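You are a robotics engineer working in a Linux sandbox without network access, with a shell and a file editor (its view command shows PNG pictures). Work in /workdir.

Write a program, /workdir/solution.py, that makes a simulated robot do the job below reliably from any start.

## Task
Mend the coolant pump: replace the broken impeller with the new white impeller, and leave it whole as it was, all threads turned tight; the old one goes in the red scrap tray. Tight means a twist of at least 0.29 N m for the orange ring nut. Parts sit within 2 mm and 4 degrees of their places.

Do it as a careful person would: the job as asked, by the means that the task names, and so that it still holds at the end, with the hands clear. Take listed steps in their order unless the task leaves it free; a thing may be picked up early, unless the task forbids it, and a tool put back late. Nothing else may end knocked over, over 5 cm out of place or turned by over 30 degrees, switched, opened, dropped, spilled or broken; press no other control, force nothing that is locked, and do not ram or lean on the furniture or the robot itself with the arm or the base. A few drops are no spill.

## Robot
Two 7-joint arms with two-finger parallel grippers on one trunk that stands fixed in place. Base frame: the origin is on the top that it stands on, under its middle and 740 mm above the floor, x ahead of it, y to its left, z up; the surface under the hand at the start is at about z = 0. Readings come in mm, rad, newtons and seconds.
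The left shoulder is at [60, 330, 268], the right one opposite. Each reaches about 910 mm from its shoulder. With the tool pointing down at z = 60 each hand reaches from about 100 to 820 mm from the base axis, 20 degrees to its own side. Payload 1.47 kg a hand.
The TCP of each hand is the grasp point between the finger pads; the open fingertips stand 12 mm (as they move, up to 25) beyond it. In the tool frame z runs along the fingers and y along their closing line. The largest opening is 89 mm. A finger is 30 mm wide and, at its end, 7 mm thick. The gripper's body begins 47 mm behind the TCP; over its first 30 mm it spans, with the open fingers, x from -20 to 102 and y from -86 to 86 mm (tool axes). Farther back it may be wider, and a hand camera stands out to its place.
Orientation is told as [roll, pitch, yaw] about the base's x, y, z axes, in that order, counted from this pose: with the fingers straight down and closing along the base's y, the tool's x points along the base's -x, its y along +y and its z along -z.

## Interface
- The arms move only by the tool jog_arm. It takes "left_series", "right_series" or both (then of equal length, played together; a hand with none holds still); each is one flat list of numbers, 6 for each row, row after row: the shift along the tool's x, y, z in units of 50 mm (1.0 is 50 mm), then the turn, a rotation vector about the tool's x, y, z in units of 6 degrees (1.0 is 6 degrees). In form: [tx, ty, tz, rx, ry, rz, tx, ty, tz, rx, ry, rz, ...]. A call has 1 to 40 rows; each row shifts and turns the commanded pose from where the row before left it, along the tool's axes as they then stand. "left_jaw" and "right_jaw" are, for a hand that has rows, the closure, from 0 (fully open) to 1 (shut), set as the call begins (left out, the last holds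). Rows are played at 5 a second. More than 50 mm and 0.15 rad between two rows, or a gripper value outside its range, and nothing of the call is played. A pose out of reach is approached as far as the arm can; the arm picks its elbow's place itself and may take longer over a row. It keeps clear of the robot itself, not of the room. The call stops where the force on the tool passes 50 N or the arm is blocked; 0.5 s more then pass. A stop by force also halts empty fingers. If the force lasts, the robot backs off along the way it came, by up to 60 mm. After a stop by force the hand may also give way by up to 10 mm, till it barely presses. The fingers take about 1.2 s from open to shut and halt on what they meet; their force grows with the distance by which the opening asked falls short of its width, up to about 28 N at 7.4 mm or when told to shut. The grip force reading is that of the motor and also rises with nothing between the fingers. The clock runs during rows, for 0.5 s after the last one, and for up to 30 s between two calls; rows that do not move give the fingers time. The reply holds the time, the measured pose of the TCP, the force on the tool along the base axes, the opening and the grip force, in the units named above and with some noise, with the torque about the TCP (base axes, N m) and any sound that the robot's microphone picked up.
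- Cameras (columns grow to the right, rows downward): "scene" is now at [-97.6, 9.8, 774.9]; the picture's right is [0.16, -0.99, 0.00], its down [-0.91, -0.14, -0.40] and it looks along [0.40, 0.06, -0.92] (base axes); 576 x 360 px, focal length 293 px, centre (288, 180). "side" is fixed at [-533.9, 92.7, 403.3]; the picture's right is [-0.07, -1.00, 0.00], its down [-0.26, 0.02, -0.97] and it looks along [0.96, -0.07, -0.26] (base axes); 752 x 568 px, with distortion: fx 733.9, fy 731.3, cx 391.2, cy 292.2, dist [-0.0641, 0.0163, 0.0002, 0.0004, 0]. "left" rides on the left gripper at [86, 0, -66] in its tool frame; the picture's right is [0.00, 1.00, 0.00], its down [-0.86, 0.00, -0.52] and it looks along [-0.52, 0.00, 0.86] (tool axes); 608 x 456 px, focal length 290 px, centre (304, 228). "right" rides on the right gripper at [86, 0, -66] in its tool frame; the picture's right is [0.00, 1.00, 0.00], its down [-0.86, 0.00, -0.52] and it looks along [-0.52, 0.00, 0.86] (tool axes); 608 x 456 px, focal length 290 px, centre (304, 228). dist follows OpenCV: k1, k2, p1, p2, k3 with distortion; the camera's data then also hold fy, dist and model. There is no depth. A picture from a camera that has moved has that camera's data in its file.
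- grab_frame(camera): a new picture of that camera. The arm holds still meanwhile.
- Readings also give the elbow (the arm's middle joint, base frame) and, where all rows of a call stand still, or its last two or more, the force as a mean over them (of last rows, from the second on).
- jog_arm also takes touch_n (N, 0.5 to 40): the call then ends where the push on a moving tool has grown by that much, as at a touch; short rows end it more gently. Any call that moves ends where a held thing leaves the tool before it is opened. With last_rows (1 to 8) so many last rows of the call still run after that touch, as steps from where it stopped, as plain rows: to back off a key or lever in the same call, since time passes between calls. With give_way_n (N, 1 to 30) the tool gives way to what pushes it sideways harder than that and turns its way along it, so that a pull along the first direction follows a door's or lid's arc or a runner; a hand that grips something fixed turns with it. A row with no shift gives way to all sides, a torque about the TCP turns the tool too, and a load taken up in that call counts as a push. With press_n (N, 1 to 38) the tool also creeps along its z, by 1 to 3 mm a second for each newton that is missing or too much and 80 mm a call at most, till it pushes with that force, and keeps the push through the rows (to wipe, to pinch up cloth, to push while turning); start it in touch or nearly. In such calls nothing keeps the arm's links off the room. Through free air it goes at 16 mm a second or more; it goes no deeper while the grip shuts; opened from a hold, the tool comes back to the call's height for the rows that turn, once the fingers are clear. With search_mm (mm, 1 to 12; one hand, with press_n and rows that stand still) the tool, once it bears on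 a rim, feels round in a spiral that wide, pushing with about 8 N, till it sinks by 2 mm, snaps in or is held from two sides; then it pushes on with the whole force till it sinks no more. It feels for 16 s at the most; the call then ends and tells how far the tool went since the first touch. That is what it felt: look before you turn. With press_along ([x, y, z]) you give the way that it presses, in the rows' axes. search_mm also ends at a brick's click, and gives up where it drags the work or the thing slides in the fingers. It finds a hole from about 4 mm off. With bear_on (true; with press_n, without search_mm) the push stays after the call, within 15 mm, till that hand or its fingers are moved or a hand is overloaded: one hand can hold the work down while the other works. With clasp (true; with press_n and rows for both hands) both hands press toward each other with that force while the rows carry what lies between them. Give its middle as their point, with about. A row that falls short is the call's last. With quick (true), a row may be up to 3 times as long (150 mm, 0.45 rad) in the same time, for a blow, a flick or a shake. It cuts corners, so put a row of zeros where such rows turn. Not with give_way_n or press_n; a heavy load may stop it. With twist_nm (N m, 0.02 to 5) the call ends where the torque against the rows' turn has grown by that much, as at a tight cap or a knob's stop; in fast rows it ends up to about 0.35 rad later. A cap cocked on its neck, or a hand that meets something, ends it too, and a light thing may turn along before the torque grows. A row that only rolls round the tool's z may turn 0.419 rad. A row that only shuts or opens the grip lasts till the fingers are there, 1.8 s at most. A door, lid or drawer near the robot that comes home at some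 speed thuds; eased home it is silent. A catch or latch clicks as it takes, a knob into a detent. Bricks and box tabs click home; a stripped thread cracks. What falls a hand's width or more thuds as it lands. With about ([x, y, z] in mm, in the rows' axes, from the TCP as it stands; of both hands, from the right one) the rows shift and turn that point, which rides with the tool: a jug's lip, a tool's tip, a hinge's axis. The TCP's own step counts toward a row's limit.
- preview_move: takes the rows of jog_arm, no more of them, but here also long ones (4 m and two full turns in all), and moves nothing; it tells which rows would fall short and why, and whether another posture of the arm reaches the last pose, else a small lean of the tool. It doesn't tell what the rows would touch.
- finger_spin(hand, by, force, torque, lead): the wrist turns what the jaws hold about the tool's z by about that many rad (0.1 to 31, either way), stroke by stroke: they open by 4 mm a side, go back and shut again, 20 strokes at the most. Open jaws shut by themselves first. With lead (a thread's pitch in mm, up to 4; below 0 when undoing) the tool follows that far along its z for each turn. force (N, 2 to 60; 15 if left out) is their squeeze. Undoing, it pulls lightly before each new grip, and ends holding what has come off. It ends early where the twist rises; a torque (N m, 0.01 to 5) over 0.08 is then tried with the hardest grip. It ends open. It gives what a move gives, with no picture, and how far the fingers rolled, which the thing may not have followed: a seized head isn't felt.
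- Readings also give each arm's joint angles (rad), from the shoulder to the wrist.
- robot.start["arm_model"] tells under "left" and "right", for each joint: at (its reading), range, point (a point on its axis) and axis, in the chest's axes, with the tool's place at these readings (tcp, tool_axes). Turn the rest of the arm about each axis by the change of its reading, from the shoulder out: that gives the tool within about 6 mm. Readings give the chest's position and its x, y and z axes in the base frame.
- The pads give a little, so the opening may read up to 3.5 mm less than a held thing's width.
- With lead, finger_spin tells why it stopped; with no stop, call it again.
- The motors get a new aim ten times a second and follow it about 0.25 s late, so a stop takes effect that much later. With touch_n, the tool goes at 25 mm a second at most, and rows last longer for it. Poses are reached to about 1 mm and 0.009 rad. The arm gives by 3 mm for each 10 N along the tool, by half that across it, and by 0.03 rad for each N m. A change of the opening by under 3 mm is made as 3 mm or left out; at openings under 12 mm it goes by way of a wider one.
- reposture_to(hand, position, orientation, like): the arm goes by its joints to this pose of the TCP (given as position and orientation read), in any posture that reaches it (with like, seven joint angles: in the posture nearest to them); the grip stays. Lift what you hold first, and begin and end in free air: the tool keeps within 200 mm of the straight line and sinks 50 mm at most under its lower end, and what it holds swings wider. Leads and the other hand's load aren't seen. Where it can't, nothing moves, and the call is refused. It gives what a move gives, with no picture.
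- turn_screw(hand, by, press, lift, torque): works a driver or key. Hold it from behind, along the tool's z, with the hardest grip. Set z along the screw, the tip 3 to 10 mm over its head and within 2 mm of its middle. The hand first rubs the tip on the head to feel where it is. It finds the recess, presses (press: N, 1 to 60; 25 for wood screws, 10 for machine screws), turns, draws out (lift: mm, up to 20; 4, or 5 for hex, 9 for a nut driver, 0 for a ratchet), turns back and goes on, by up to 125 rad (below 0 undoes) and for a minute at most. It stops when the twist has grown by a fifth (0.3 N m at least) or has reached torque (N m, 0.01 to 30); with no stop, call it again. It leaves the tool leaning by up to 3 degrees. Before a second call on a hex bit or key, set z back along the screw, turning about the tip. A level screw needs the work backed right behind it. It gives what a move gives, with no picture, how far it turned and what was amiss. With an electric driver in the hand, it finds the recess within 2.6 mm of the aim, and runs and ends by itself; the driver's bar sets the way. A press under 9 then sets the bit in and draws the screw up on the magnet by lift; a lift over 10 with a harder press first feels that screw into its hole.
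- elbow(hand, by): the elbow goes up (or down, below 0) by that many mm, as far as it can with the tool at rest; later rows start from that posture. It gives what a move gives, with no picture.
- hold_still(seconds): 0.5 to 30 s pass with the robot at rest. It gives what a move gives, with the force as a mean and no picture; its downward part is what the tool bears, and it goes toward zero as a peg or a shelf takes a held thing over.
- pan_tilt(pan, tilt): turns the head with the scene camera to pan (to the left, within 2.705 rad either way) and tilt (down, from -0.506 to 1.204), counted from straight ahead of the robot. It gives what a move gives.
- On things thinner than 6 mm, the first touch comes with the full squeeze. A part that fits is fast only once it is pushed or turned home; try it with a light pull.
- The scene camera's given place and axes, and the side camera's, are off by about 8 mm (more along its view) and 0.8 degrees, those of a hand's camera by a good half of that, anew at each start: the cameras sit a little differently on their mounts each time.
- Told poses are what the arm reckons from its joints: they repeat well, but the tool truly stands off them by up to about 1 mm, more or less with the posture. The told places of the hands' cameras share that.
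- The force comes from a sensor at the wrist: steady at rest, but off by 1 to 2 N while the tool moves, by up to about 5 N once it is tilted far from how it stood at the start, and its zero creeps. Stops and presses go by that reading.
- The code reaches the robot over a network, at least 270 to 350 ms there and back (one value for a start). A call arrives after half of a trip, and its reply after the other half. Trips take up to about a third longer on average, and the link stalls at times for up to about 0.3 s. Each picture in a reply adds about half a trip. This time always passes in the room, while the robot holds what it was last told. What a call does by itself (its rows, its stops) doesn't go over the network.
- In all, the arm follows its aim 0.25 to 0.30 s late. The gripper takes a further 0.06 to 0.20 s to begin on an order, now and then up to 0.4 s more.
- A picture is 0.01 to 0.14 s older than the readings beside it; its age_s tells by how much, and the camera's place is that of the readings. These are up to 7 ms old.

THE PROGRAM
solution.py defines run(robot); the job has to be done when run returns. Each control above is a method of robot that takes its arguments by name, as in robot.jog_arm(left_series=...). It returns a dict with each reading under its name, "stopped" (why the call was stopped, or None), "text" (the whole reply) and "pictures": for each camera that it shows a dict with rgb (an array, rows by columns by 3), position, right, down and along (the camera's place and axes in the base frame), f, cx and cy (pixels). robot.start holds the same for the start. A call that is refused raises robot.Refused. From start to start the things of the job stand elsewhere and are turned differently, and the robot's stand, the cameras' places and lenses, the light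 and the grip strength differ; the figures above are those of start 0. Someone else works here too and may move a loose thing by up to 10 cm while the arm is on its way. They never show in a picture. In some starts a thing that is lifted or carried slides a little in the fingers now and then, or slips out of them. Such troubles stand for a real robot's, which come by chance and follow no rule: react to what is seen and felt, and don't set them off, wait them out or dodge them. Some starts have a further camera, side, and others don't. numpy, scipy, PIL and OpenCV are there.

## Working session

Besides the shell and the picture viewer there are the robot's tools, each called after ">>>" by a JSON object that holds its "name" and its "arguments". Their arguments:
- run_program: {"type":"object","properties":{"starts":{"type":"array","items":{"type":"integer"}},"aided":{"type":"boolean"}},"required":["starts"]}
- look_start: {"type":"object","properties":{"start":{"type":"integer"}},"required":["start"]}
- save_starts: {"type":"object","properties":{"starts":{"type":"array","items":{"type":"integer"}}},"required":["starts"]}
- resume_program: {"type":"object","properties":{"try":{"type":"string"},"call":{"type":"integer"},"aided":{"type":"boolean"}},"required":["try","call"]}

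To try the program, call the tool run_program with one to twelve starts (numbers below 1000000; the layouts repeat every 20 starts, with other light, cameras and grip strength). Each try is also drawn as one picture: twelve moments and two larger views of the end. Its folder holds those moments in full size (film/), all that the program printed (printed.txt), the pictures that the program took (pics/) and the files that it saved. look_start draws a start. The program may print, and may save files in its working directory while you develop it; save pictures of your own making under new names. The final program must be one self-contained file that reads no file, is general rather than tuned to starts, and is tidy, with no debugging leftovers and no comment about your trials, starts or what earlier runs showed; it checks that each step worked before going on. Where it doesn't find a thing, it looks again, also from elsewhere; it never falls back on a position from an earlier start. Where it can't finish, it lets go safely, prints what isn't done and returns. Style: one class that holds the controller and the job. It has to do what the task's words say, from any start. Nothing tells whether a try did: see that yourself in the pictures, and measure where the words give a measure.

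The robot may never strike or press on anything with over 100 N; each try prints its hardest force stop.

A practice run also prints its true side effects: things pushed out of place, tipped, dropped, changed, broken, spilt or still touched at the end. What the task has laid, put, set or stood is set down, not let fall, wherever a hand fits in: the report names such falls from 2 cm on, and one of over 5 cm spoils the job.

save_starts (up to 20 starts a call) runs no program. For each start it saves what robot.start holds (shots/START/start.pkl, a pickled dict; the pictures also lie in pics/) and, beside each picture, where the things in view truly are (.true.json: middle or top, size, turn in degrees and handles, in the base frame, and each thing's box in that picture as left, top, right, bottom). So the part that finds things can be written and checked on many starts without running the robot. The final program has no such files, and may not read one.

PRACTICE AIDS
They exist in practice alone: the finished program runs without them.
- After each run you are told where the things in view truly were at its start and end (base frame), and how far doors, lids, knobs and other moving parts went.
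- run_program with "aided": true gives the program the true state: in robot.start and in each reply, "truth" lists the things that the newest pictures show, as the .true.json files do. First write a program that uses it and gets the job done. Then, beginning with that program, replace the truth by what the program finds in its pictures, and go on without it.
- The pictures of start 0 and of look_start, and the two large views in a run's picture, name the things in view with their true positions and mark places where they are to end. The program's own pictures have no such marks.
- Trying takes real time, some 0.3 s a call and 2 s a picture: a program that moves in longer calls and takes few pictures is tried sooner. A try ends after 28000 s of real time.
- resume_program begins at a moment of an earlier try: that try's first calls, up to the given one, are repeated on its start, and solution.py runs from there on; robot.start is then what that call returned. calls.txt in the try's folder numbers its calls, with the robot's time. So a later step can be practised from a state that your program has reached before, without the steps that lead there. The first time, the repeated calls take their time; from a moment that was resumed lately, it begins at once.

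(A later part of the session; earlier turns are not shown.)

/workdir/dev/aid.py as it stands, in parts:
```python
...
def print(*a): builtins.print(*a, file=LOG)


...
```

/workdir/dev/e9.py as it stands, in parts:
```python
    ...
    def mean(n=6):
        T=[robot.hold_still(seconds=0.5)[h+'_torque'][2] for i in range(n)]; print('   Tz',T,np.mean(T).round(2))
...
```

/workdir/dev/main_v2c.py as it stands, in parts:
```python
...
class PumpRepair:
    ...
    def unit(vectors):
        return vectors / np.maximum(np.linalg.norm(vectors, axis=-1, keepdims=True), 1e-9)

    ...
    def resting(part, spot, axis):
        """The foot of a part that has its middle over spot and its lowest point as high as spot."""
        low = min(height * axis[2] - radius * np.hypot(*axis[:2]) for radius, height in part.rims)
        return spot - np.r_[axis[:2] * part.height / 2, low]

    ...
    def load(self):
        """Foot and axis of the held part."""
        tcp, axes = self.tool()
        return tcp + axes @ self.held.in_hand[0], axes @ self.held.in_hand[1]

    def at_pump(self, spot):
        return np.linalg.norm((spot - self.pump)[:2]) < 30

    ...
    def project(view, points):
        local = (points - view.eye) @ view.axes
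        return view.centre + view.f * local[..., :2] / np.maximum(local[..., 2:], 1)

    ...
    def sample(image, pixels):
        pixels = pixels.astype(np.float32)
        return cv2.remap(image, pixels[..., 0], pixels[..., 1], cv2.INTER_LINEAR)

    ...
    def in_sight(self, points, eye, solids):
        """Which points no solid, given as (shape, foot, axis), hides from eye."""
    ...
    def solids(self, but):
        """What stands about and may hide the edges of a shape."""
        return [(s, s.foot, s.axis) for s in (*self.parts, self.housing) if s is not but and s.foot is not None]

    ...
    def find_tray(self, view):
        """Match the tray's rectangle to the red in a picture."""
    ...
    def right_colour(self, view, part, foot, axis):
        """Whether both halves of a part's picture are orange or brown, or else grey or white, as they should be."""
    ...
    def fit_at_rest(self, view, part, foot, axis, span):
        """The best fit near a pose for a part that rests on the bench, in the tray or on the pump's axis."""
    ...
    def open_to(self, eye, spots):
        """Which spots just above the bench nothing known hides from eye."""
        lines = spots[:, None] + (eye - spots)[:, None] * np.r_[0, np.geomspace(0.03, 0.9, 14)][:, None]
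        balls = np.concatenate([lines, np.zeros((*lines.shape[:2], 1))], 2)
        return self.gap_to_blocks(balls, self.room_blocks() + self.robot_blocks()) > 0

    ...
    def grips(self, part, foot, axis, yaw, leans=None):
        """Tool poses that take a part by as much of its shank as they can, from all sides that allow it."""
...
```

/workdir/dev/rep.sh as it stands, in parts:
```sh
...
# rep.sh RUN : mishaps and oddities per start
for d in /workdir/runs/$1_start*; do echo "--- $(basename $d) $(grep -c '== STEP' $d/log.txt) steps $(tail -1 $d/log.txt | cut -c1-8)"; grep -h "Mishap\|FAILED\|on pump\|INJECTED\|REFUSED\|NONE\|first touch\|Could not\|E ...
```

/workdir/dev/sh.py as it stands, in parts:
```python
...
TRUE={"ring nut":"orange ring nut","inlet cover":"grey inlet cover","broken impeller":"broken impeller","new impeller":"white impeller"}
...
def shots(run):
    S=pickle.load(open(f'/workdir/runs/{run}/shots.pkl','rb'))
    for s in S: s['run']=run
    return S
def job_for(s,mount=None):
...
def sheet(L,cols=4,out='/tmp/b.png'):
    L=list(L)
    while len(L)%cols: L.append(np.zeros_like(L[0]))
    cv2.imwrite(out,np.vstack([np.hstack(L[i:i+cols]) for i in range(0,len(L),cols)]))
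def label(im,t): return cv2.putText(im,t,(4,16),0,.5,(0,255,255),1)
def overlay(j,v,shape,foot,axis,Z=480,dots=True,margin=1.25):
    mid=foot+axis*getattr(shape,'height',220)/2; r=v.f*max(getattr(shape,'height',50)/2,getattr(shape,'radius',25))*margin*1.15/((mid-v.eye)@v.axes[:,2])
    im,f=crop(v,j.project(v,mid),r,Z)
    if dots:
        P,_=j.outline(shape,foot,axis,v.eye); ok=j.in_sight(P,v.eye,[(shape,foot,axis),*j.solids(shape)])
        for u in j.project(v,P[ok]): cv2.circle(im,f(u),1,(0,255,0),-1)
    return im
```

View /tmp/b.png

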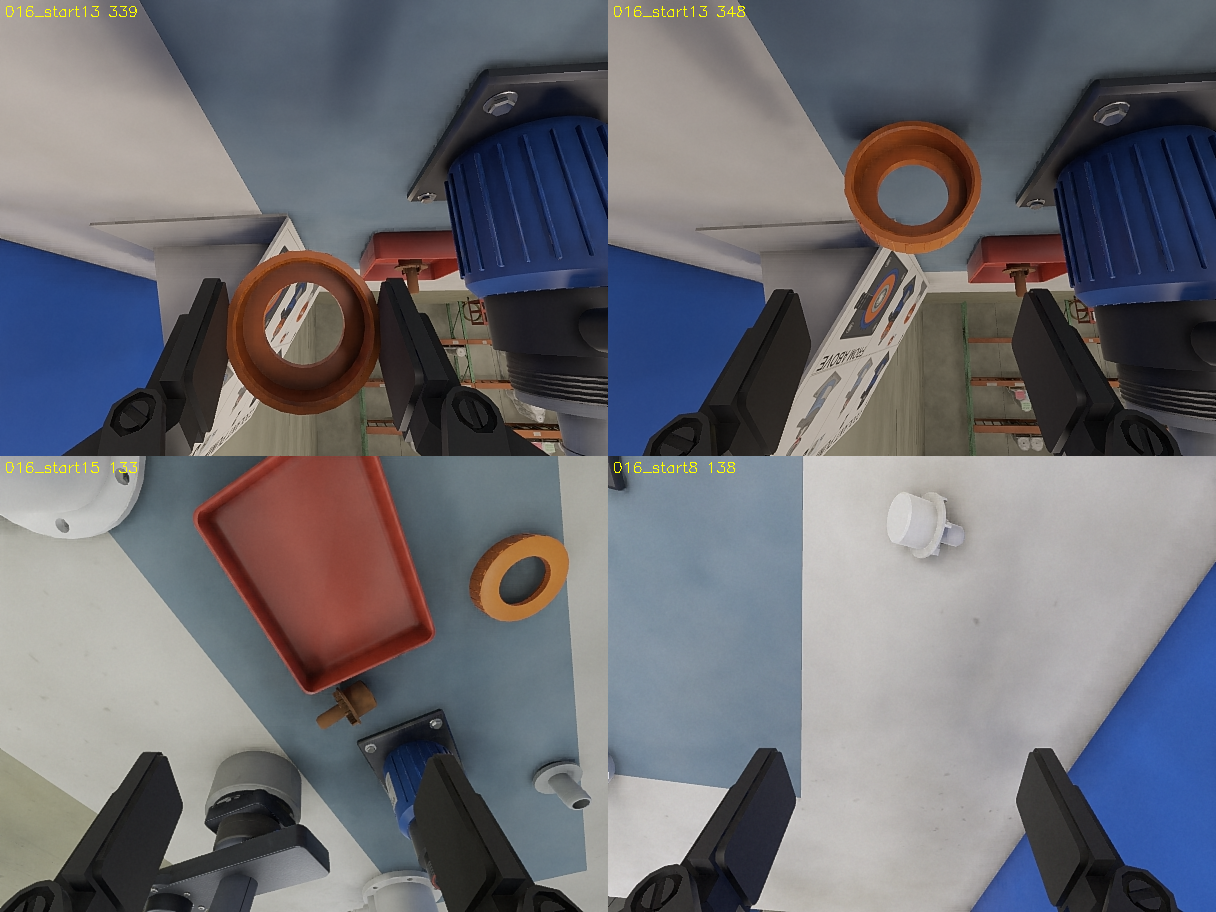

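```bash
cd /workdir && cat > /tmp/v3.py <<'E'
import sys; sys.path.insert(0,'/workdir/dev')
from sh import *
s=shots('016_start8')[-1]; j,v=job_for(s); j.hand='right'
for p in (j.new,j.cover,j.nut):
  for t in p.rests:
    if t==0: continue
    ax=np.array([np.sin(t),0,np.cos(t)]); f=j.resting(p,np.array([300.,0,0]),ax)
    g=j.grips(p,f,ax,0.0)
    print(p.name,round(np.degrees(t)),len(g),[(int(np.degrees(x[3])),int(np.degrees(x[4]))) for x in g if -.1<x[3]<3.2][:40])
E
python3 /tmp/v3.py; grep -l "slipped" runs/0{0,1}*/log.txt | while read f; do grep -B3 "slipped" $f | grep -q . && grep -v "^#.*spot\|== STEP" $f | awk -v F=$f '/INJECTED/{inj=1} /slipped/{ if(!inj) print F, "|", substr(p2,1,70), "|", substr(p1,1,150); inj=0} {p2=p1;p1=$0}'; done | sed 's/runs\///;s/\/log.txt//' | cut -c1-230
```

```text
new impeller 75 40 [(0, -25), (0, -17), (0, -8), (0, 0), (0, 8), (0, 17), (0, 25), (0, 34), (0, 42), (0, 51), (0, 60), (180, -42), (180, -34), (180, -25), (180, -17), (180, -8), (180, 0), (180, 8), (180, 17), (180, 25)]
new impeller 121 0 []
inlet cover 114 20 [(0, 17), (0, 25), (0, 34), (0, 42), (0, 51), (0, 60), (180, -42), (180, -34), (180, -25), (180, -17)]
ring nut 90 52 [(0, -42), (0, -34), (0, -25), (0, -17), (0, -8), (0, 0), (0, 8), (0, 17), (0, 25), (0, 34), (0, 42), (0, 51), (0, 60), (180, -42), (180, -34), (180, -25), (180, -17), (180, -8), (180, 0), (180, 8), (180, 17), (180, 25), (180, 34), (180, 42), (180, 51), (180, 60)]
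ring nut 180 273 [(0, -42), (0, -34), (0, -25), (0, -17), (0, -8), (0, 0), (0, 8), (0, 17), (0, 25), (0, 34), (0, 42), (0, 51), (0, 60), (29, -42), (29, -34), (29, -25), (29, -17), (29, -8), (29, 0), (29, 8), (29, 17), (29, 25), (29, 34), (29, 42), (29, 51), (29, 60), (59, -42), (59, -34), (59, -25), (59, -17), (59, -8), (59, 0), (59, 8), (59, 17), (59, 25), (59, 34), (59, 42), (59, 51), (59, 60), (90, -42)]
013_start12 | #160 t=271 ERR no clear way for this hand |    #163 jog_arm: heard: thud
013_start15 | #207 t=374 closed new impeller 12.7 [-22.02   0.    63.78] F [-0.7 -0. |    #211 jog_arm: heard: thud, thud / stopped in row 9 (right hand): the held thing left the tool; the commanded pose is now the measured one
013_start19 | #185 t=325 closed broken impeller 13.3 [ 0.28 -0.   62.94] F [-0.9  0. |    #187 jog_arm: stopped in row 4 (right hand): the held thing left the tool; the commanded pose is now the measured one
014_start13 | #143 t=248 closed inlet cover 22.4 [ 0.09 -0.   40.02] F [-0.5  0.1  0 |    #147 jog_arm: stopped in row 7 (left hand): the held thing left the tool; the commanded pose is now the measured one
014_start13 | #884 t=1408 closed ring nut 58.0 [-0.28  0.   25.8 ] F [-0.5  0.1 -0.1 |    #886 jog_arm: stopped in row 3 (left hand): the held thing left the tool; the commanded pose is now the measured one
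014_start6 | #56 t=101 roll 3.27 stop=False z 142.6 F [-0.3  0.3  0. ] T -0.01 |    #61 jog_arm: heard: thud / stopped in row 10 (left hand): the held thing left the tool; the commanded pose is now the measured one
015_start6 | #128 t=231 closed new impeller 12.8 [17.32 -0.   62.93] F [-0.3  0.1 - |    #130 jog_arm: stopped in row 3 (left hand): the held thing left the tool; the commanded pose is now the measured one
015_start9 | #116 t=218 closed new impeller 12.9 [-0.46 -0.   63.41] F [0.2 0.1 0.6 |    #120 jog_arm: stopped in row 4 (right hand): the held thing left the tool; the commanded pose is now the measured one
016_start13 | #233 t=429 closed ring nut 57.7 [-8.14  0.    8.97] F [-0.5  0.2  0.7] |    #237 jog_arm: stopped in row 11 (left hand): the held thing left the tool; the commanded pose is now the measured one
016_start13 | #274 t=502 closed ring nut 56.7 [-8.42  0.   11.44] F [-0.4  0.2  0.3] |    #278 jog_arm: heard: thud / stopped in row 7 (left hand): the held thing left the tool; the commanded pose is now the measured one
016_start13 | #315 t=586 closed ring nut 57.2 [ 6.99 -0.   15.03] F [-0.4  0.5 -0.2] |    #319 jog_arm: heard: thud / stopped in row 13 (left hand): the held thing left the tool; the commanded pose is now the measured one
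016_start15 | #106 t=199 closed broken impeller 12.7 [-0.11  0.   63.21] F [-0.2 -0. |    #108 jog_arm: stopped in row 4 (right hand): the held thing left the tool; the commanded pose is now the measured one
016_start15 | #122 t=224 closed broken impeller 12.7 [-0.13 -0.   63.35] F [0.3 0.2  |    #126 jog_arm: heard: thud / stopped in row 23 (right hand): the held thing left the tool; the commanded pose is now the measured onegrep: runs/00*/log.txt: No such file or directory
```

```bash
cd /workdir && grep -v "^   #" runs/016_start4/log.txt | sed -n '/INJECTED DROP bro/,/closed inlet/p' | cut -c1-150 | head -90; cat > dev/t_colour.py <<'E'
# colour samples of upright parts at their true poses -> /tmp/col.pkl
import sys; sys.path.insert(0,'/workdir/dev')
from sh import *
UP=M.UP; out=[]
for run in sorted(glob.glob('/workdir/runs/01[3456]_start*')):
    run=run.split('/')[-1]
    try: S=shots(run)
    except Exception: continue
    if run<'014': continue
    for s in S[:70]:
        if s['camera']=='scene' or not s['mount'] or s['camera'] not in s['mount']: continue
        j,v=job_for(s)
        for p in j.parts:
            t=s['truth'].get(TRUE[p.name])
            if not t or t['tilt']>2 or j.held is p: continue
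            foot=np.array(t['centre'])-UP*p.height/2
            u=j.project(v,foot+UP*p.height/2)
            if not (30<u[0]<578 and 30<u[1]<400) or v.hidden[int(u[1]),int(u[0])] or np.linalg.norm(foot-v.eye)>420: continue
            if j.at_pump(foot):
                if any(q.foot is not None and j.at_pump(q.foot) and q is not p and (q is j.cover and p in (j.old,j.new)) for q in j.parts): continue
            elif not j.open_to(v.eye,(foot+20*UP)[None])[0] and np.linalg.norm((foot-v.tcp)[:2])>40 and (p.foot is None or np.linalg.norm(p.foot-foot)>10): continue
            sc=j.fit_at_rest(v,p,foot,UP,2)
            if sc[0]<p.faint+.05: continue
            out.append((run,s['n'],p.name,bool(j.at_pump(foot)),sc[1],sc[2],sc[0],j.right_colour(v,p,*sc[1:])))
pickle.dump(out,open('/tmp/col.pkl','wb'))
from collections import Counter
print(Counter((o[2],o[3],o[7]) for o in out)); print([(o[0],o[1],o[2][:3]) for o in out if not o[7]])
E
time python3 dev/t_colour.py
```

```text
#104 t=186 INJECTED DROP broken impeller [216.5  40.8 206.4   2.6  -0. ]
Mishap: the broken impeller slipped out of the fingers.
#107 t=190 == STEP find the broken impeller
#109 t=192 travel left [156. -14. 200.] [147.   0.] cpu 0.1
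#110 t=192 on pump False broken impeller [0.29, 0.46, 0.59, 0.55] False
#112 t=200 travel left [216.  46. 280.] [27.  0.] cpu 0.4
#113 t=200 scan broken impeller [0.84] mid [220.  49.  26.] tilt 0/0 err [ 1.4 -0.5 -0.7]
#115 t=206 travel left [297.  49. 170.] [26.  0.] cpu 0.3
#116 t=206 scan broken impeller [0.9] mid [220.  50.  26.] tilt 0/0 err [ 1.  -0.4 -1. ]
#116 t=206 == STEP bring the broken impeller to the tray
#118 t=220 travel left [219.  49.  65.] [206. -15.] cpu 0.7
#119 t=220 spot broken impeller [0.8] mid [219.  49.  26.] tilt 0/0 err [ 0.3 -0.9 -0.8]
#122 t=225 spot broken impeller [0.82] mid [219.  49.  26.] tilt 0/0 err [ 0.5 -0.9 -0.7]
#124 t=228 closed broken impeller 12.9 [17.97 -0.   63.83] F [-0.3  0.3  0. ]
#128 t=235 travel left [313. 141.  70.] [-154.  -16.] cpu 0.2
#129 t=235 tray False [312.91 140.66   0.  ] 45 ([311.0, 141.0, 15.0], -135.0)
Mishap: the tray is not where it was.
#129 t=235 == STEP set the broken impeller down
#131 t=240 travel left [247. -96.  66.] [-153.  -16.] cpu 0.8
#134 t=242 load broken impeller [0.9, 0.9] slid [-1.1 -0.  -0.4] mid [247. -95.  56.] tilt 0/0 err [-1.1 -0.4  0.5]
#138 t=250 lowered high 0.6 F [-0.1  0.   0.4]
#141 t=253 spot broken impeller [0.84] mid [248. -96.  26.] tilt 0/0 err [-0.2 -0.6 -1. ]
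#141 t=253 == STEP bring the broken impeller to the tray
#143 t=260 travel left [248. -96.  63.] [-184.    0.] cpu 0.1
#144 t=260 spot broken impeller [0.79] mid [248. -95.  26.] tilt 0/0 err [-0.1 -0.4 -0.8]
#147 t=265 spot broken impeller [0.8] mid [248. -95.  26.] tilt 0/0 err [-0.  -0.4 -0.9]
#149 t=268 closed broken impeller 12.9 [-0.24 -0.   63.68] F [-0.3  0.1 -0.3]
#153 t=275 travel left [313. 141.  68.] [176.  -0.] cpu 0.1
#154 t=275 tray True [308. 140.   0.] 45 ([311.0, 141.0, 15.0], -135.0)
#156 t=279 load broken impeller [0.82, 0.81] slid [-1.2 -0.  -0.7] mid [311. 141.  77.] tilt 0/1 err [-1.6 -0.5 -0.3]
#160 t=287 lowered high 0.5 F [ 0.2 -0.2  0.3]
#163 t=290 spot broken impeller [0.73] mid [309. 139.  30.] tilt 0/0 err [-0.  -0.6 -0.9]
#163 t=290 == STEP bring the new impeller to the pump
#165 t=300 travel left [117. 117.  66.] [266.  15.] cpu 0.7
#166 t=300 spot new impeller [0.78] mid [117. 116.  27.] tilt 0/0 err [ 0.3 -0.6 -0.3]
#169 t=304 spot new impeller [0.71] mid [117. 117.  27.] tilt 0/0 err [ 0.2 -0.2 -0.3]
#171 t=308 closed new impeller 12.9 [-17.87   0.    62.82] F [ 0.2 -0.1  0. ]
#176 t=321 travel left [119. 113.  97.] [-334.    7.] cpu 0.1
#176 t=321 INJECTED DROP new impeller [120.4 112.1  97.6   0.5   0.1]
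Mishap: the new impeller slipped out of the fingers.
#179 t=325 == STEP find the new impeller
#182 t=331 travel left [126. -20. 280.] [26.  0.] cpu 0.2
#183 t=331 scan new impeller [0.35, 0.62] mid [128. 114.  26.] tilt 0/0 err [ 1.5 -0.5 -0.6]
#185 t=341 travel left [128.  38. 170.] [206.   0.] cpu 0.4
#186 t=341 scan new impeller [0.58, 0.58] mid [126. 115.  27.] tilt 0/0 err [ 0.2 -0.5 -0.4]
#186 t=341 == STEP bring the new impeller to the pump
#188 t=352 travel left [126. 115.  66.] [-93.  15.] cpu 0.6
#189 t=352 spot new impeller [0.78] mid [126. 114.  27.] tilt 0/0 err [-0.2 -0.7 -0.5]
#192 t=357 spot new impeller [0.75] mid [126. 115.  27.] tilt 0/0 err [ 0.1 -0.5 -0.2]
#194 t=360 closed new impeller 12.9 [-17.45   0.    62.77] F [0.1 0.3 0.4]
#198 t=367 travel left [156. -14. 149.] [-124.   15.] cpu 0.1
#201 t=370 load new impeller [0.55, 0.5] slid [24.5 -0.3  4.8] mid [166.   2. 167.] tilt 14/0 err [10.4 15.8  1.3]
#203 t=374 lower FAILED high 33.4 F [0.1 0.6 1. ]
#206 t=378 travel left [152. -22. 151.] [-124.    1.] cpu 0.1
#209 t=381 load FAILED new impeller [0.33, 0.05] slid [0. 0. 0.] mid [156. -15. 167.] tilt 0/14 err [10.  15.1 -3.4]
#211 t=385 lower FAILED high 33.2 F [0.1 0.8 0.5]
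#214 t=389 travel left [152. -22. 151.] [-124.    1.] cpu 0.0
#217 t=392 load FAILED new impeller [0.35, 0.05] slid [-27.4  -0.6 -11.8] mid [147. -27. 174.] tilt 28/14 err [1.1 2.4 5.4]
#219 t=397 lower FAILED high 23.6 F [-0.5 -0.2  0.3]
Mishap: the new impeller does not go down to its place.
#221 t=399 == STEP set the new impeller down
#223 t=403 travel left [359.  34.  59.] [-154.   29.] cpu 0.5
#226 t=405 load new impeller [0.51, 0.25] slid [4.8 0.8 2.2] mid [367.  39.  56.] tilt 13/15 err [-0.1 -0.2  5.1]
#230 t=413 lowered high 5.5 F [ 0.1 -0.3  0.3]
#233 t=416 spot new impeller [0.75] mid [368.  40.  27.] tilt 0/0 err [ 0.8 -0.4 -0.4]
#233 t=416 == STEP bring the new impeller to the pump
#235 t=427 travel left [368.  40.  63.] [-364.    0.] cpu 0.2
#236 t=427 spot new impeller [0.82] mid [368.  39.  27.] tilt 0/0 err [ 1.2 -0.5 -0.5]
#239 t=432 spot new impeller [0.78] mid [368.  40.  26.] tilt 0/0 err [ 1.  -0.3 -0.5]
#241 t=435 closed new impeller 12.9 [-0.24 -0.   63.54] F [0.2 0.2 0.2]
#245 t=442 travel left [156. -15. 148.] [26. -0.] cpu 0.1
#248 t=445 load new impeller [0.8, 0.78] slid [-0.5  0.1 -0.3] mid [157. -14. 166.] tilt 0/0 err [0.9 0.7 0.4]
#253 t=457 lowered high 0.4 F [0.1 0.5 0.9]
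#256 t=460 spot new impeller [0.71] mid [156. -14. 110.] tilt 0/0 err [ 1.1 -0.1 -0.7]
#256 t=460 == STEP bring the inlet cover to the pump
#258 t=466 travel left [ 174. -171.   39.] [26.  0.] cpu 0.5
#259 t=466 spot inlet cover [0.87] mid [ 174. -171.   20.] tilt 0/0 err [ 1.1  0.4 -0.9]
#262 t=471 spot inlet cover [0.81] mid [ 174. -171.   20.] tilt 0/0 err [ 1.1 -0.  -0.9]
#264 t=475 closed inlet cover 22.4 [ 0.53  0.   40.15] F [-0.1  0.3  0.7]
Counter({('ring nut', False, True): 566, ('inlet cover', True, True): 548, ('new impeller', False, True): 407, ('ring nut', True, True): 394, ('inlet cover', False, True): 291, ('broken impeller', False, True): 237, ('broken impeller', True, True): 112, ('new impeller', True, True): 69, ('inlet cover', True, False): 16, ('broken impeller', True, False): 8, ('ring nut', False, False): 5, ('broken impeller', False, False): 1})
[('014_start14', 23, 'inl'), ('014_start15', 26, 'inl'), ('014_start16', 366, 'rin'), ('014_start5', 23, 'inl'), ('014_start8', 74, 'rin'), ('014_start8', 361, 'rin'), ('014_start9', 23, 'inl'), ('015_start11', 23, 'inl'), ('015_start11', 29, 'inl'), ('015_start11', 32, 'inl'), ('015_start2', 23, 'inl'), ('015_start2', 35, 'inl'), ('015_start4', 23, 'inl'), ('015_start5', 23, 'inl'), ('016_start0', 76, 'rin'), ('016_start15', 26, 'inl'), ('016_start16', 69, 'inl'), ('016_start16', 193, 'bro'), ('016_start2', 23, 'inl'), ('016_start2', 32, 'inl'), ('016_start3', 100, 'bro'), ('016_start3', 111, 'bro'), ('016_start3', 122, 'bro'), ('016_start3', 133, 'bro'), ('016_start3', 144, 'bro'), ('016_start3', 155, 'bro'), ('016_start3', 166, 'bro'), ('016_start3', 177, 'bro'), ('016_start5', 23, 'inl'), ('016_start8', 76, 'rin')]
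real	3m24.568s
user	3m23.000s
sys	0m0.926s
```

```bash
cd /workdir && cat > /tmp/v4.py <<'E'
import sys; sys.path.insert(0,'/workdir/dev')
from sh import *
out=pickle.load(open('/tmp/col.pkl','rb')); L=[]
want=[('014_start14', 23),('015_start11', 29),('016_start16', 69),('016_start0', 76),('016_start16', 193),('014_start8', 74)]
for o in out:
    if not o[7] and (o[0],o[1]) in want:
        s=[s for s in shots(o[0]) if s['n']==o[1]][0]; j,v=job_for(s); p=[p for p in j.parts if p.name==o[2]][0]
        L.append(label(overlay(j,v,p,o[4],o[5],300,margin=1.5),f"{o[0]} {o[1]} {o[6]:.2f}"))
for n in (129,200,201):
    s=[s for s in shots('016_start4') if s['n']>=n-1+(n!=200)][0]; j,v=job_for(s); L.append(label(cv2.resize(v.rgb[:,:,::-1],(400,300))[:,50:350].copy(),f"{s['n']}"))
sheet(L,5)
E
python3 /tmp/v4.py
```

```text
(no output)
```

View /tmp/b.png

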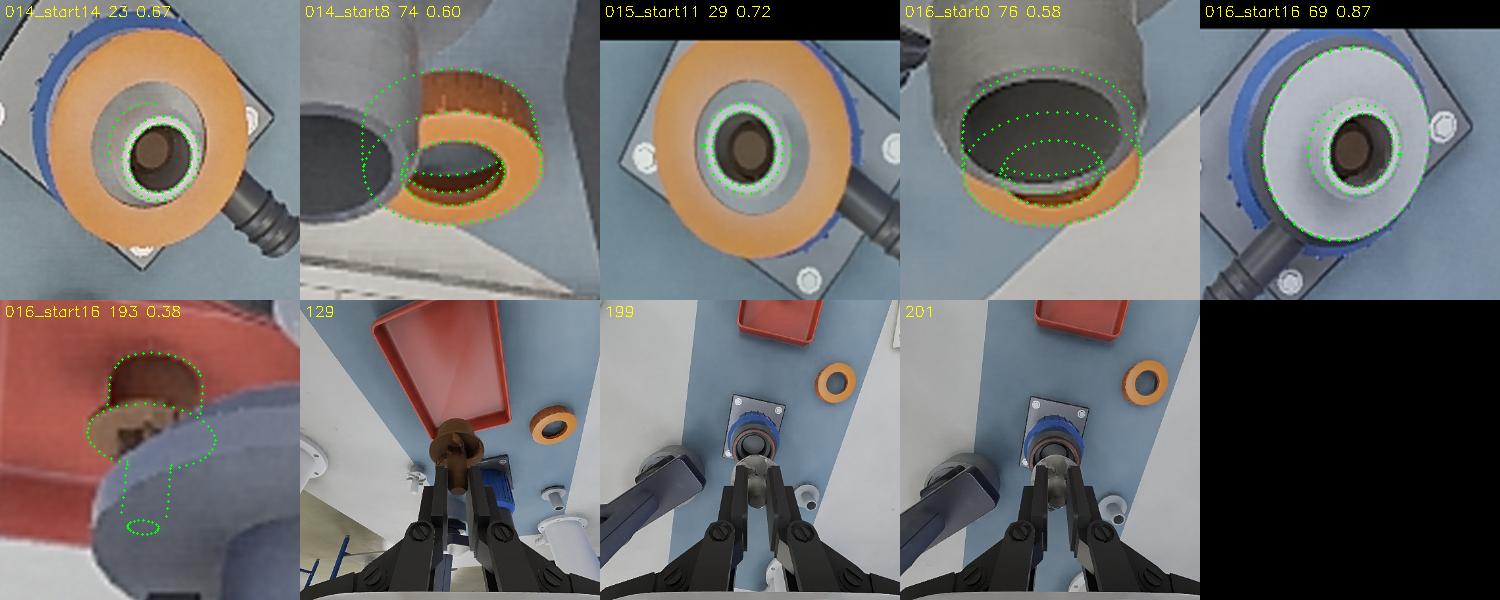

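```bash
cd /workdir && cat > dev/t_tray.py <<'E'
import sys,os; sys.path.insert(0,'/workdir/dev')
from sh import *
if not os.path.exists('/tmp/tray.pkl'):
    T=[]
    for run in sorted(glob.glob('/workdir/runs/01[456]_start*')):
        S=shots(run.split('/')[-1]); tr=[s['truth']['red scrap tray'] for s in S if 'red scrap tray' in s['truth']][0]
        T+=[(s,tr) for s in S if s['camera']=='scene' or (s['held'] and 'broken' in s['held'][0] and s['by'][-1]=='carry')][:4]
    pickle.dump(T,open('/tmp/tray.pkl','wb'))
R=[]
for s,tr in pickle.load(open('/tmp/tray.pkl','rb')):
    j,v=job_for(s); o=cv2.filter2D; sc=[]
    cv2.filter2D=lambda *a:(lambda r:(sc.append(r.max()),r)[1])(o(*a))
    ok=j.find_tray(v); cv2.filter2D=o
    e=(j.tray-tr['centre'])[:2] if ok else np.full(2,np.nan)
    if s['camera']!='scene' and np.linalg.norm((v.tcp-tr['centre'])[:2])>40: continue
    R.append((s['camera']=='scene',max(sc),*e))
    if not ok or max(sc)<.55 or np.abs(e).max()>(20 if s['camera']=='scene' else 6): print(s['run'],s['n'],s['camera'],round(float(max(sc)),2),e)
R=np.array(R)
for k in (0,1): a=R[R[:,0]==k]; print(k,len(a),np.percentile(a[:,1],[0,10,50,100]),np.nanstd(a[:,2:],0))
E
python3 dev/t_tray.py
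cat > /tmp/c2.py <<'E'
import sys; sys.path.insert(0,'/workdir/dev')
from sh import *
out=pickle.load(open('/tmp/col.pkl','rb')); from collections import defaultdict
by=defaultdict(list)
for o in out: by[o[0]].append(o)
D=[]
for run,os_ in by.items():
    S={s['n']:s for s in shots(run)}; cnt=defaultdict(int)
    for o in os_:
        cnt[o[2],o[3]]+=1
        if cnt[o[2],o[3]]>(8 if 'imp' in o[2] and o[3] else 3): continue
        j,view=job_for(S[o[1]]); part=[p for p in j.parts if p.name==o[2]][0]; foot,axis=o[4],o[5]; self=j
        rows, columns = np.argwhere(cv2.erode(part.section, np.ones((7, 7))))[::13].T
        heights, sides = rows / 4 - 10, columns / 4 * (-1) ** np.arange(len(rows))
        points = foot + np.outer(heights, axis) + np.outer(sides, self.unit(np.cross(axis, view.eye - foot)))
        pixels = self.project(view, points)[None]
        shown = self.in_sight(points, view.eye, self.solids(part)) & (self.sample(1 - view.hidden, pixels)[0] > 0)
        rgb = cv2.GaussianBlur(view.rgb.astype(np.float32), (0, 0), 0.7) + 1
        pale = (rgb.min(2) > 0.86 * rgb.max(2)) & (rgb.min(2) > 70)
        white = np.median(rgb[pale], 0) if pale.mean() > 0.03 else np.ones(3)
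        D.append((run,o[1],o[2],o[3],self.sample(view.rgb, pixels)[0][shown],self.sample(rgb, pixels)[0][shown],heights[shown]/part.height,white,np.percentile(view.rgb,90)))
pickle.dump(D,open('/tmp/col2.pkl','wb'))
E
python3 /tmp/c2.py; cat > /tmp/c3.py <<'E'
import pickle,numpy as np
np.set_printoptions(precision=2,suppress=True,linewidth=200)
D=pickle.load(open('/tmp/col2.pkl','rb'))
W=np.array([d[7]/d[7][1] for d in D]); print('white r/g,b/g',np.percentile(W[:,0],[0,5,50,95,100]),np.percentile(W[:,2],[0,5,50,95,100]))
for name in ('ring nut','broken impeller','inlet cover','new impeller'):
  for pump in (False,True):
    for up in (False,True):
        R=[]
        for d in D:
            if d[2]==name and d[3]==pump:
                m=(d[6]>.6)==up
                if m.sum()>8: c=np.median(d[5][m],0); w=c/d[7]; R.append((c[0]/c[2],c[1]/c[2],w[0]/w[2],w[1]/w[2],c[1]/d[8]))
        if R: R=np.array(R); print(name[:6],'pump' if pump else 'low ','up' if up else 'lo',len(R),*[f"{n} {np.percentile(R[:,i],[0,3,50,97,100])}" for i,n in enumerate(('r/b','g/b','R/B','G/B','lum'))])
E
python3 /tmp/c3.py
```

```text
015_start1 4 scene 0.91 [-3. 23.]
016_start1 4 scene 0.91 [-3. 23.]
016_start4 129 left 0.28 [nan nan]
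0 39 [0.28 0.6  0.78 0.95] [2.49 2.99]
1 36 [0.86 0.87 0.89 0.93] [ 7.83 10.2 ]
white r/g,b/g [0.92 0.96 1.   1.05 1.07] [0.93 0.95 0.98 1.02 1.06]
ring n low  lo 88 r/b [1.03 1.9  2.79 3.74 3.79] g/b [1.03 1.31 1.72 2.05 2.07] R/B [0.98 1.83 2.71 3.57 3.72] G/B [1.   1.29 1.68 1.95 2.02] lum [0.26 0.39 0.54 0.72 0.78]
ring n low  up 102 r/b [1.25 2.15 2.73 3.4  3.52] g/b [1.17 1.41 1.72 2.09 2.15] R/B [1.19 2.03 2.65 3.37 3.57] G/B [1.13 1.42 1.7  2.05 2.18] lum [0.33 0.4  0.63 0.79 0.84]
ring n pump lo 104 r/b [2.02 2.17 2.86 4.12 4.15] g/b [1.41 1.45 1.81 2.2  2.25] R/B [2.01 2.09 2.79 3.98 4.2 ] G/B [1.36 1.45 1.77 2.14 2.25] lum [0.31 0.33 0.6  0.73 0.8 ]
ring n pump up 108 r/b [1.78 2.03 2.58 3.36 3.69] g/b [1.3  1.38 1.65 1.93 2.01] R/B [1.77 1.94 2.52 3.38 3.61] G/B [1.27 1.36 1.61 1.88 1.97] lum [0.27 0.32 0.6  0.75 0.81]
broken low  lo 81 r/b [1.74 1.88 2.17 2.64 2.76] g/b [1.22 1.33 1.46 1.61 1.65] R/B [1.73 1.87 2.11 2.8  3.05] G/B [1.19 1.32 1.42 1.66 1.71] lum [0.16 0.19 0.28 0.41 0.43]
broken low  up 81 r/b [1.91 1.94 2.26 2.66 2.85] g/b [1.37 1.4  1.5  1.7  1.75] R/B [1.92 1.96 2.19 3.01 3.18] G/B [1.34 1.38 1.46 1.76 1.81] lum [0.22 0.26 0.36 0.48 0.51]
broken pump lo 98 r/b [1.62 1.7  1.95 2.26 2.33] g/b [1.17 1.23 1.36 1.5  1.52] R/B [1.53 1.69 1.91 2.14 2.31] G/B [1.17 1.21 1.34 1.46 1.47] lum [0.05 0.05 0.13 0.24 0.27]
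broken pump up 98 r/b [1.62 1.7  2.01 2.55 2.68] g/b [1.15 1.2  1.41 1.65 1.68] R/B [1.55 1.65 1.97 2.42 2.79] G/B [1.1  1.19 1.39 1.63 1.72] lum [0.16 0.18 0.25 0.4  0.44]
inlet  low  lo 104 r/b [0.7  0.76 0.93 1.02 1.09] g/b [0.8  0.82 0.97 1.02 1.04] R/B [0.69 0.78 0.91 0.99 1.06] G/B [0.78 0.84 0.95 1.   1.03] lum [0.23 0.45 0.62 0.74 0.82]
inlet  low  up 104 r/b [0.72 0.8  0.91 1.04 1.07] g/b [0.82 0.87 0.96 1.02 1.03] R/B [0.72 0.79 0.9  1.01 1.07] G/B [0.8  0.87 0.94 1.01 1.04] lum [0.16 0.2  0.62 0.78 0.8 ]
inlet  pump lo 108 r/b [0.92 0.93 1.07 1.27 1.41] g/b [0.86 0.91 1.   1.09 1.14] R/B [0.88 0.92 1.03 1.22 1.4 ] G/B [0.84 0.89 0.97 1.07 1.15] lum [0.29 0.31 0.51 0.77 0.79]
inlet  pump up 108 r/b [0.83 0.84 0.99 1.87 1.94] g/b [0.87 0.89 0.98 1.36 1.41] R/B [0.82 0.84 0.96 1.79 1.85] G/B [0.85 0.87 0.97 1.33 1.36] lum [0.15 0.22 0.52 0.72 0.73]
new im low  lo 108 r/b [0.87 0.93 1.01 1.11 1.13] g/b [0.92 0.96 1.02 1.07 1.07] R/B [0.88 0.94 0.99 1.04 1.05] G/B [0.93 0.96 1.   1.03 1.05] lum [0.57 0.59 0.74 1.04 1.05]
new im low  up 108 r/b [0.88 0.91 1.01 1.09 1.11] g/b [0.92 0.93 1.01 1.05 1.07] R/B [0.88 0.91 0.98 1.03 1.03] G/B [0.91 0.94 0.99 1.02 1.03] lum [0.65 0.71 0.87 1.11 1.12]
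new im pump lo 69 r/b [0.88 0.9  1.04 1.18 1.27] g/b [0.92 0.94 1.03 1.1  1.15] R/B [0.84 0.87 1.01 1.13 1.42] G/B [0.89 0.93 1.01 1.08 1.2 ] lum [0.15 0.24 0.47 0.65 0.71]
new im pump up 69 r/b [0.85 0.88 1.   1.15 1.18] g/b [0.91 0.92 1.   1.07 1.1 ] R/B [0.84 0.86 0.99 1.11 1.32] G/B [0.88 0.9  0.99 1.08 1.14] lum [0.43 0.48 0.74 0.92 0.98]
```

```bash
cd /workdir && cat dev/ed.py && grep -h -A7 "closed ring nut" runs/016_start{16,19,5}/log.txt | grep -v "^   #\|STEP\|spot" | cut -c1-140 | head -50; cat dev/t_fake.py | head -70
```

```text
class Ed:
    def __init__(s,f='/workdir/dev/main.py'): s.f=f; s.s=open(f).read()
    def rep(s,a,b):
        assert s.s.count(a)>=1,'MISSING: '+a
        s.s=s.s.replace(a,b)
    def cut(s,a,b,new):
        i=s.s.index(a); j=s.s.index(b,i); s.s=s.s[:i]+new+s.s[j:]
    def save(s): open(s.f,'w').write(s.s)
#208 t=389 closed ring nut 57.2 [-0.54 -0.   25.39] F [0.  0.1 1. ]
#212 t=396 travel left [297. 127. 142.] [60.  0.] cpu 0.1
#215 t=398 load ring nut [0.84, 0.84] slid [ 0.  -0.1  0.1] mid [297. 127. 183.] tilt 1/0 err [ 0.2  0.4 -0.7]
#219 t=408 lowered high -0.2 F [-0.4  0.2  0.9]
#224 t=415 travel left [297. 127. 142.] [60.  0.] cpu 0.1
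--
#183 t=343 closed ring nut 56.9 [10.43  0.   26.87] F [-0.1 -0.8  0.7]
#187 t=349 travel left [170. -52. 146.] [-105.  -16.] cpu 0.1
#190 t=352 load ring nut [0.81, 0.81] slid [-0.2  0.3  0.4] mid [170. -50. 183.] tilt 0/1 err [-0.1 -0.9 -0.6]
#194 t=361 lowered high 0.2 F [ 0.4 -1.   0.2]
--
#165 t=287 closed ring nut 57.1 [-0.19  0.   25.79] F [-0.1  0.1  0.3]
#169 t=296 travel left [266. -54.  67.] [-11.   2.] cpu 0.1
#169 t=296 INJECTED DROP ring nut [265.8 -54.   66.9  -0.2   0. ]
Mishap: the ring nut slipped out of the fingers.
#176 t=310 travel left [385. -60. 280.] [230.   0.] cpu 0.1
#177 t=310 scan ring nut [0.95, 0.95] mid [236. -63.   9.] tilt 0/0 err [-1.  -0.6 -0.2]
#179 t=316 travel left [236.  14. 170.] [-130.    0.] cpu 0.3
--
#188 t=335 closed ring nut 56.8 [-0.56  0.   25.6 ] F [-0.3  0.2  0.4]
#192 t=342 travel left [ 170. -150.  143.] [-131.    0.] cpu 0.1
#195 t=344 load ring nut [0.9, 0.27] slid [-0.4 -0.  -2.7] mid [ 170. -149.  187.] tilt 0/0 err [-0.3 -0.4 -0.5]
#199 t=353 lowered high -0.6 F [-0.4 -0.1  0.5]
#204 t=359 travel left [ 170. -150.  142.] [-131.    0.] cpu 0.1
import sys,time; sys.path.insert(0,'/workdir/dev')
from t_scene import *
from scipy.spatial.transform import Rotation as Rot
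class Fake:
    class Refused(Exception): pass
    def __init__(s,i):
        s.start=pickle.load(open(f'/workdir/shots/{i}/start.pkl','rb')); s.q={h:np.array(s.start[h+'_joint angles']) for h in main.HANDS}; s.w={h:89. for h in main.HANDS}; s.t=0; s.turned=0; s.tq=0
    def reply(s,stopped=None):
        r=dict(stopped=stopped,text='',time=s.t)
        for h in main.HANDS:
            p,R,_,_=s.j.chain(h,s.q[h][None]); r[h+'_position']=p[0]; r[h+'_orientation']=Rot.from_matrix(R[0]*(-1,1,-1)).as_euler('xyz'); r[h+'_joint angles']=s.q[h]; r[h+'_grip_width']=s.w[h]; r[h+'_torque']=[0,0,s.tq]
        return r
    def jog_arm(s,**k):
        for h in main.HANDS:
            if h+'_series' not in k: continue
            h0=h; rows=np.reshape(k[h+'_series'],(-1,6)); assert len(rows)<=40
            assert np.linalg.norm(rows[:,:3],axis=1).max()<=1 and np.linalg.norm(rows[:,3:5],axis=1).max()*.1047<=.15
            p,R,_,_=s.j.chain(h,s.q[h][None]); p=p[0];R=R[0];P=[];A=[]
            for r in rows: p=p+R@r[:3]*50; R=R@Rot.from_rotvec(r[3:]*np.radians(6)).as_matrix(); P.append(p);A.append(R)
            Q=s.j.follow(h,s.q[h],np.array([P]),np.array([A]))[0]; s.q[h]=Q[-1]
            lo,hi=np.array(s.j.model[h]['range']).T
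            if (Q<lo).any() or (Q>hi).any(): print('   LIMIT',h,Q[-1].round(2).tolist())
            if h+'_jaw' in k: s.w[h]=max(89*(1-k[h+'_jaw']),s.width if k[h+'_jaw']==1 else 0)
        s.t+=len(rows)*.2+.9
        if 'twist_nm' in k:
            s.turned+=rows[:,5].sum()*.1047
            if s.turned>18.8: return s.reply('asked')
        s.j.state=s.reply()
        if 'touch_n' in k and s.j.held and k['touch_n']==3 and s.j.ground(s.j.held,*s.j.load())[2]<s.j.target[2]-3:
            s.q[h0]=s.j.follow(h0,s.q[h0],(s.j.chain(h0,s.q[h0][None])[0]+(0,0,8))[None],s.j.chain(h0,s.q[h0][None])[1][None])[0,0]; return s.reply('asked')
        return s.reply()
    def hold_still(s,seconds): s.tq+=.1; return s.reply()
    def elbow(s,hand,by):
        q=s.q[hand]; p0,R0,pts,ax=s.j.chain(hand,q[None]); z0=pts[0,3,2]
        for i in range(200):
            p,R,pts,ax=s.j.chain(hand,q[None]); J=np.c_[np.cross(ax[0],p[0]-pts[0])/1000,ax[0]].T; n=np.linalg.svd(J)[2][-1]
            dz=s.j.chain(hand,(q+n*.02)[None])[2][0,3,2]-pts[0,3,2]
            if abs(dz)<.1 or pts[0,3,2]-z0>by: break
            q=s.j.follow(hand,q+n*.02*np.sign(dz),p0[None],R0[None])[0,0]
        print('E',round(by),round(pts[0,3,2]-z0),end=' | '); s.q[hand]=q; return s.reply()
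    def reposture_to(s,hand,like,**k): s.q[hand]=np.array(like); return s.reply()
    def preview_move(s,**k): return dict(text='')
    def pan_tilt(s,**k): return s.reply()
    def finger_spin(s,**k): return s.reply()
    def grab_frame(s,camera): return s.start
class Job(main.PumpRepair):
    def photo(s,c=None): return super().photo(c) if c else None
    def read_bench(s,v):
        ok=super().read_bench(v); s.shift_scene(np.r_[s.T['orange ring nut']['centre'][:2],0]-s.pump); s.new.foot=np.r_[s.imp,0.]
        a=np.radians(s.T['orange ring nut']['yaw']); s.tray=s.pump-220*np.array([np.cos(a),np.sin(a),0]); pass
        return ok
    def calibrate(s): s.mount[s.hand]=np.zeros(6); s.pump_seen[s.hand]=s.pump
    def spot(s,v,p):
        if p is s.nut and s.robot.turned>18.8: p.foot=s.pump+111*main.UP
        return True
    def look_for(s,p): pass
    def measure_load(s,*v): pass
    def find_tray(s,v): return v is None or super().find_tray(v)
    def carry(s,*p): r=super().carry(*p); s.target=r[0]; return r
    def close_on(s,p): s.robot.width=p.width; super().close_on(p)
    def routes(s,hand,joints,start,goals,*a):
        t=time.time(); r=super().routes(hand,joints,start,goals,*a)
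        if hand==s.hand and np.allclose(joints,s.read('joint angles')): print(hand[0],(r[0][1][-1] if r else start)[:2].round().astype(int).tolist(),'c%.1f'%(r[0][0] if r else 99),'t%d'%np.degrees(r[0][1][-1,4]) if r and abs(r[0][1][-1,4])>.01 else '',end=' | ')
        return r
    def free_turn(s): e=super().free_turn(); print('W',round(np.degrees(e[1]-e[0])),end=' | '); return e
if __name__=='__main__':
  for i in map(int,sys.argv[1:]):
    r=Fake(i); j=Job(r); r.j=j; j.T=truth(i); j.imp=j.T['white impeller']['centre'][:2]; print('START',i); t=time.time()
    try: j.mend()
    except RuntimeError as e: print('FAIL',e)
```

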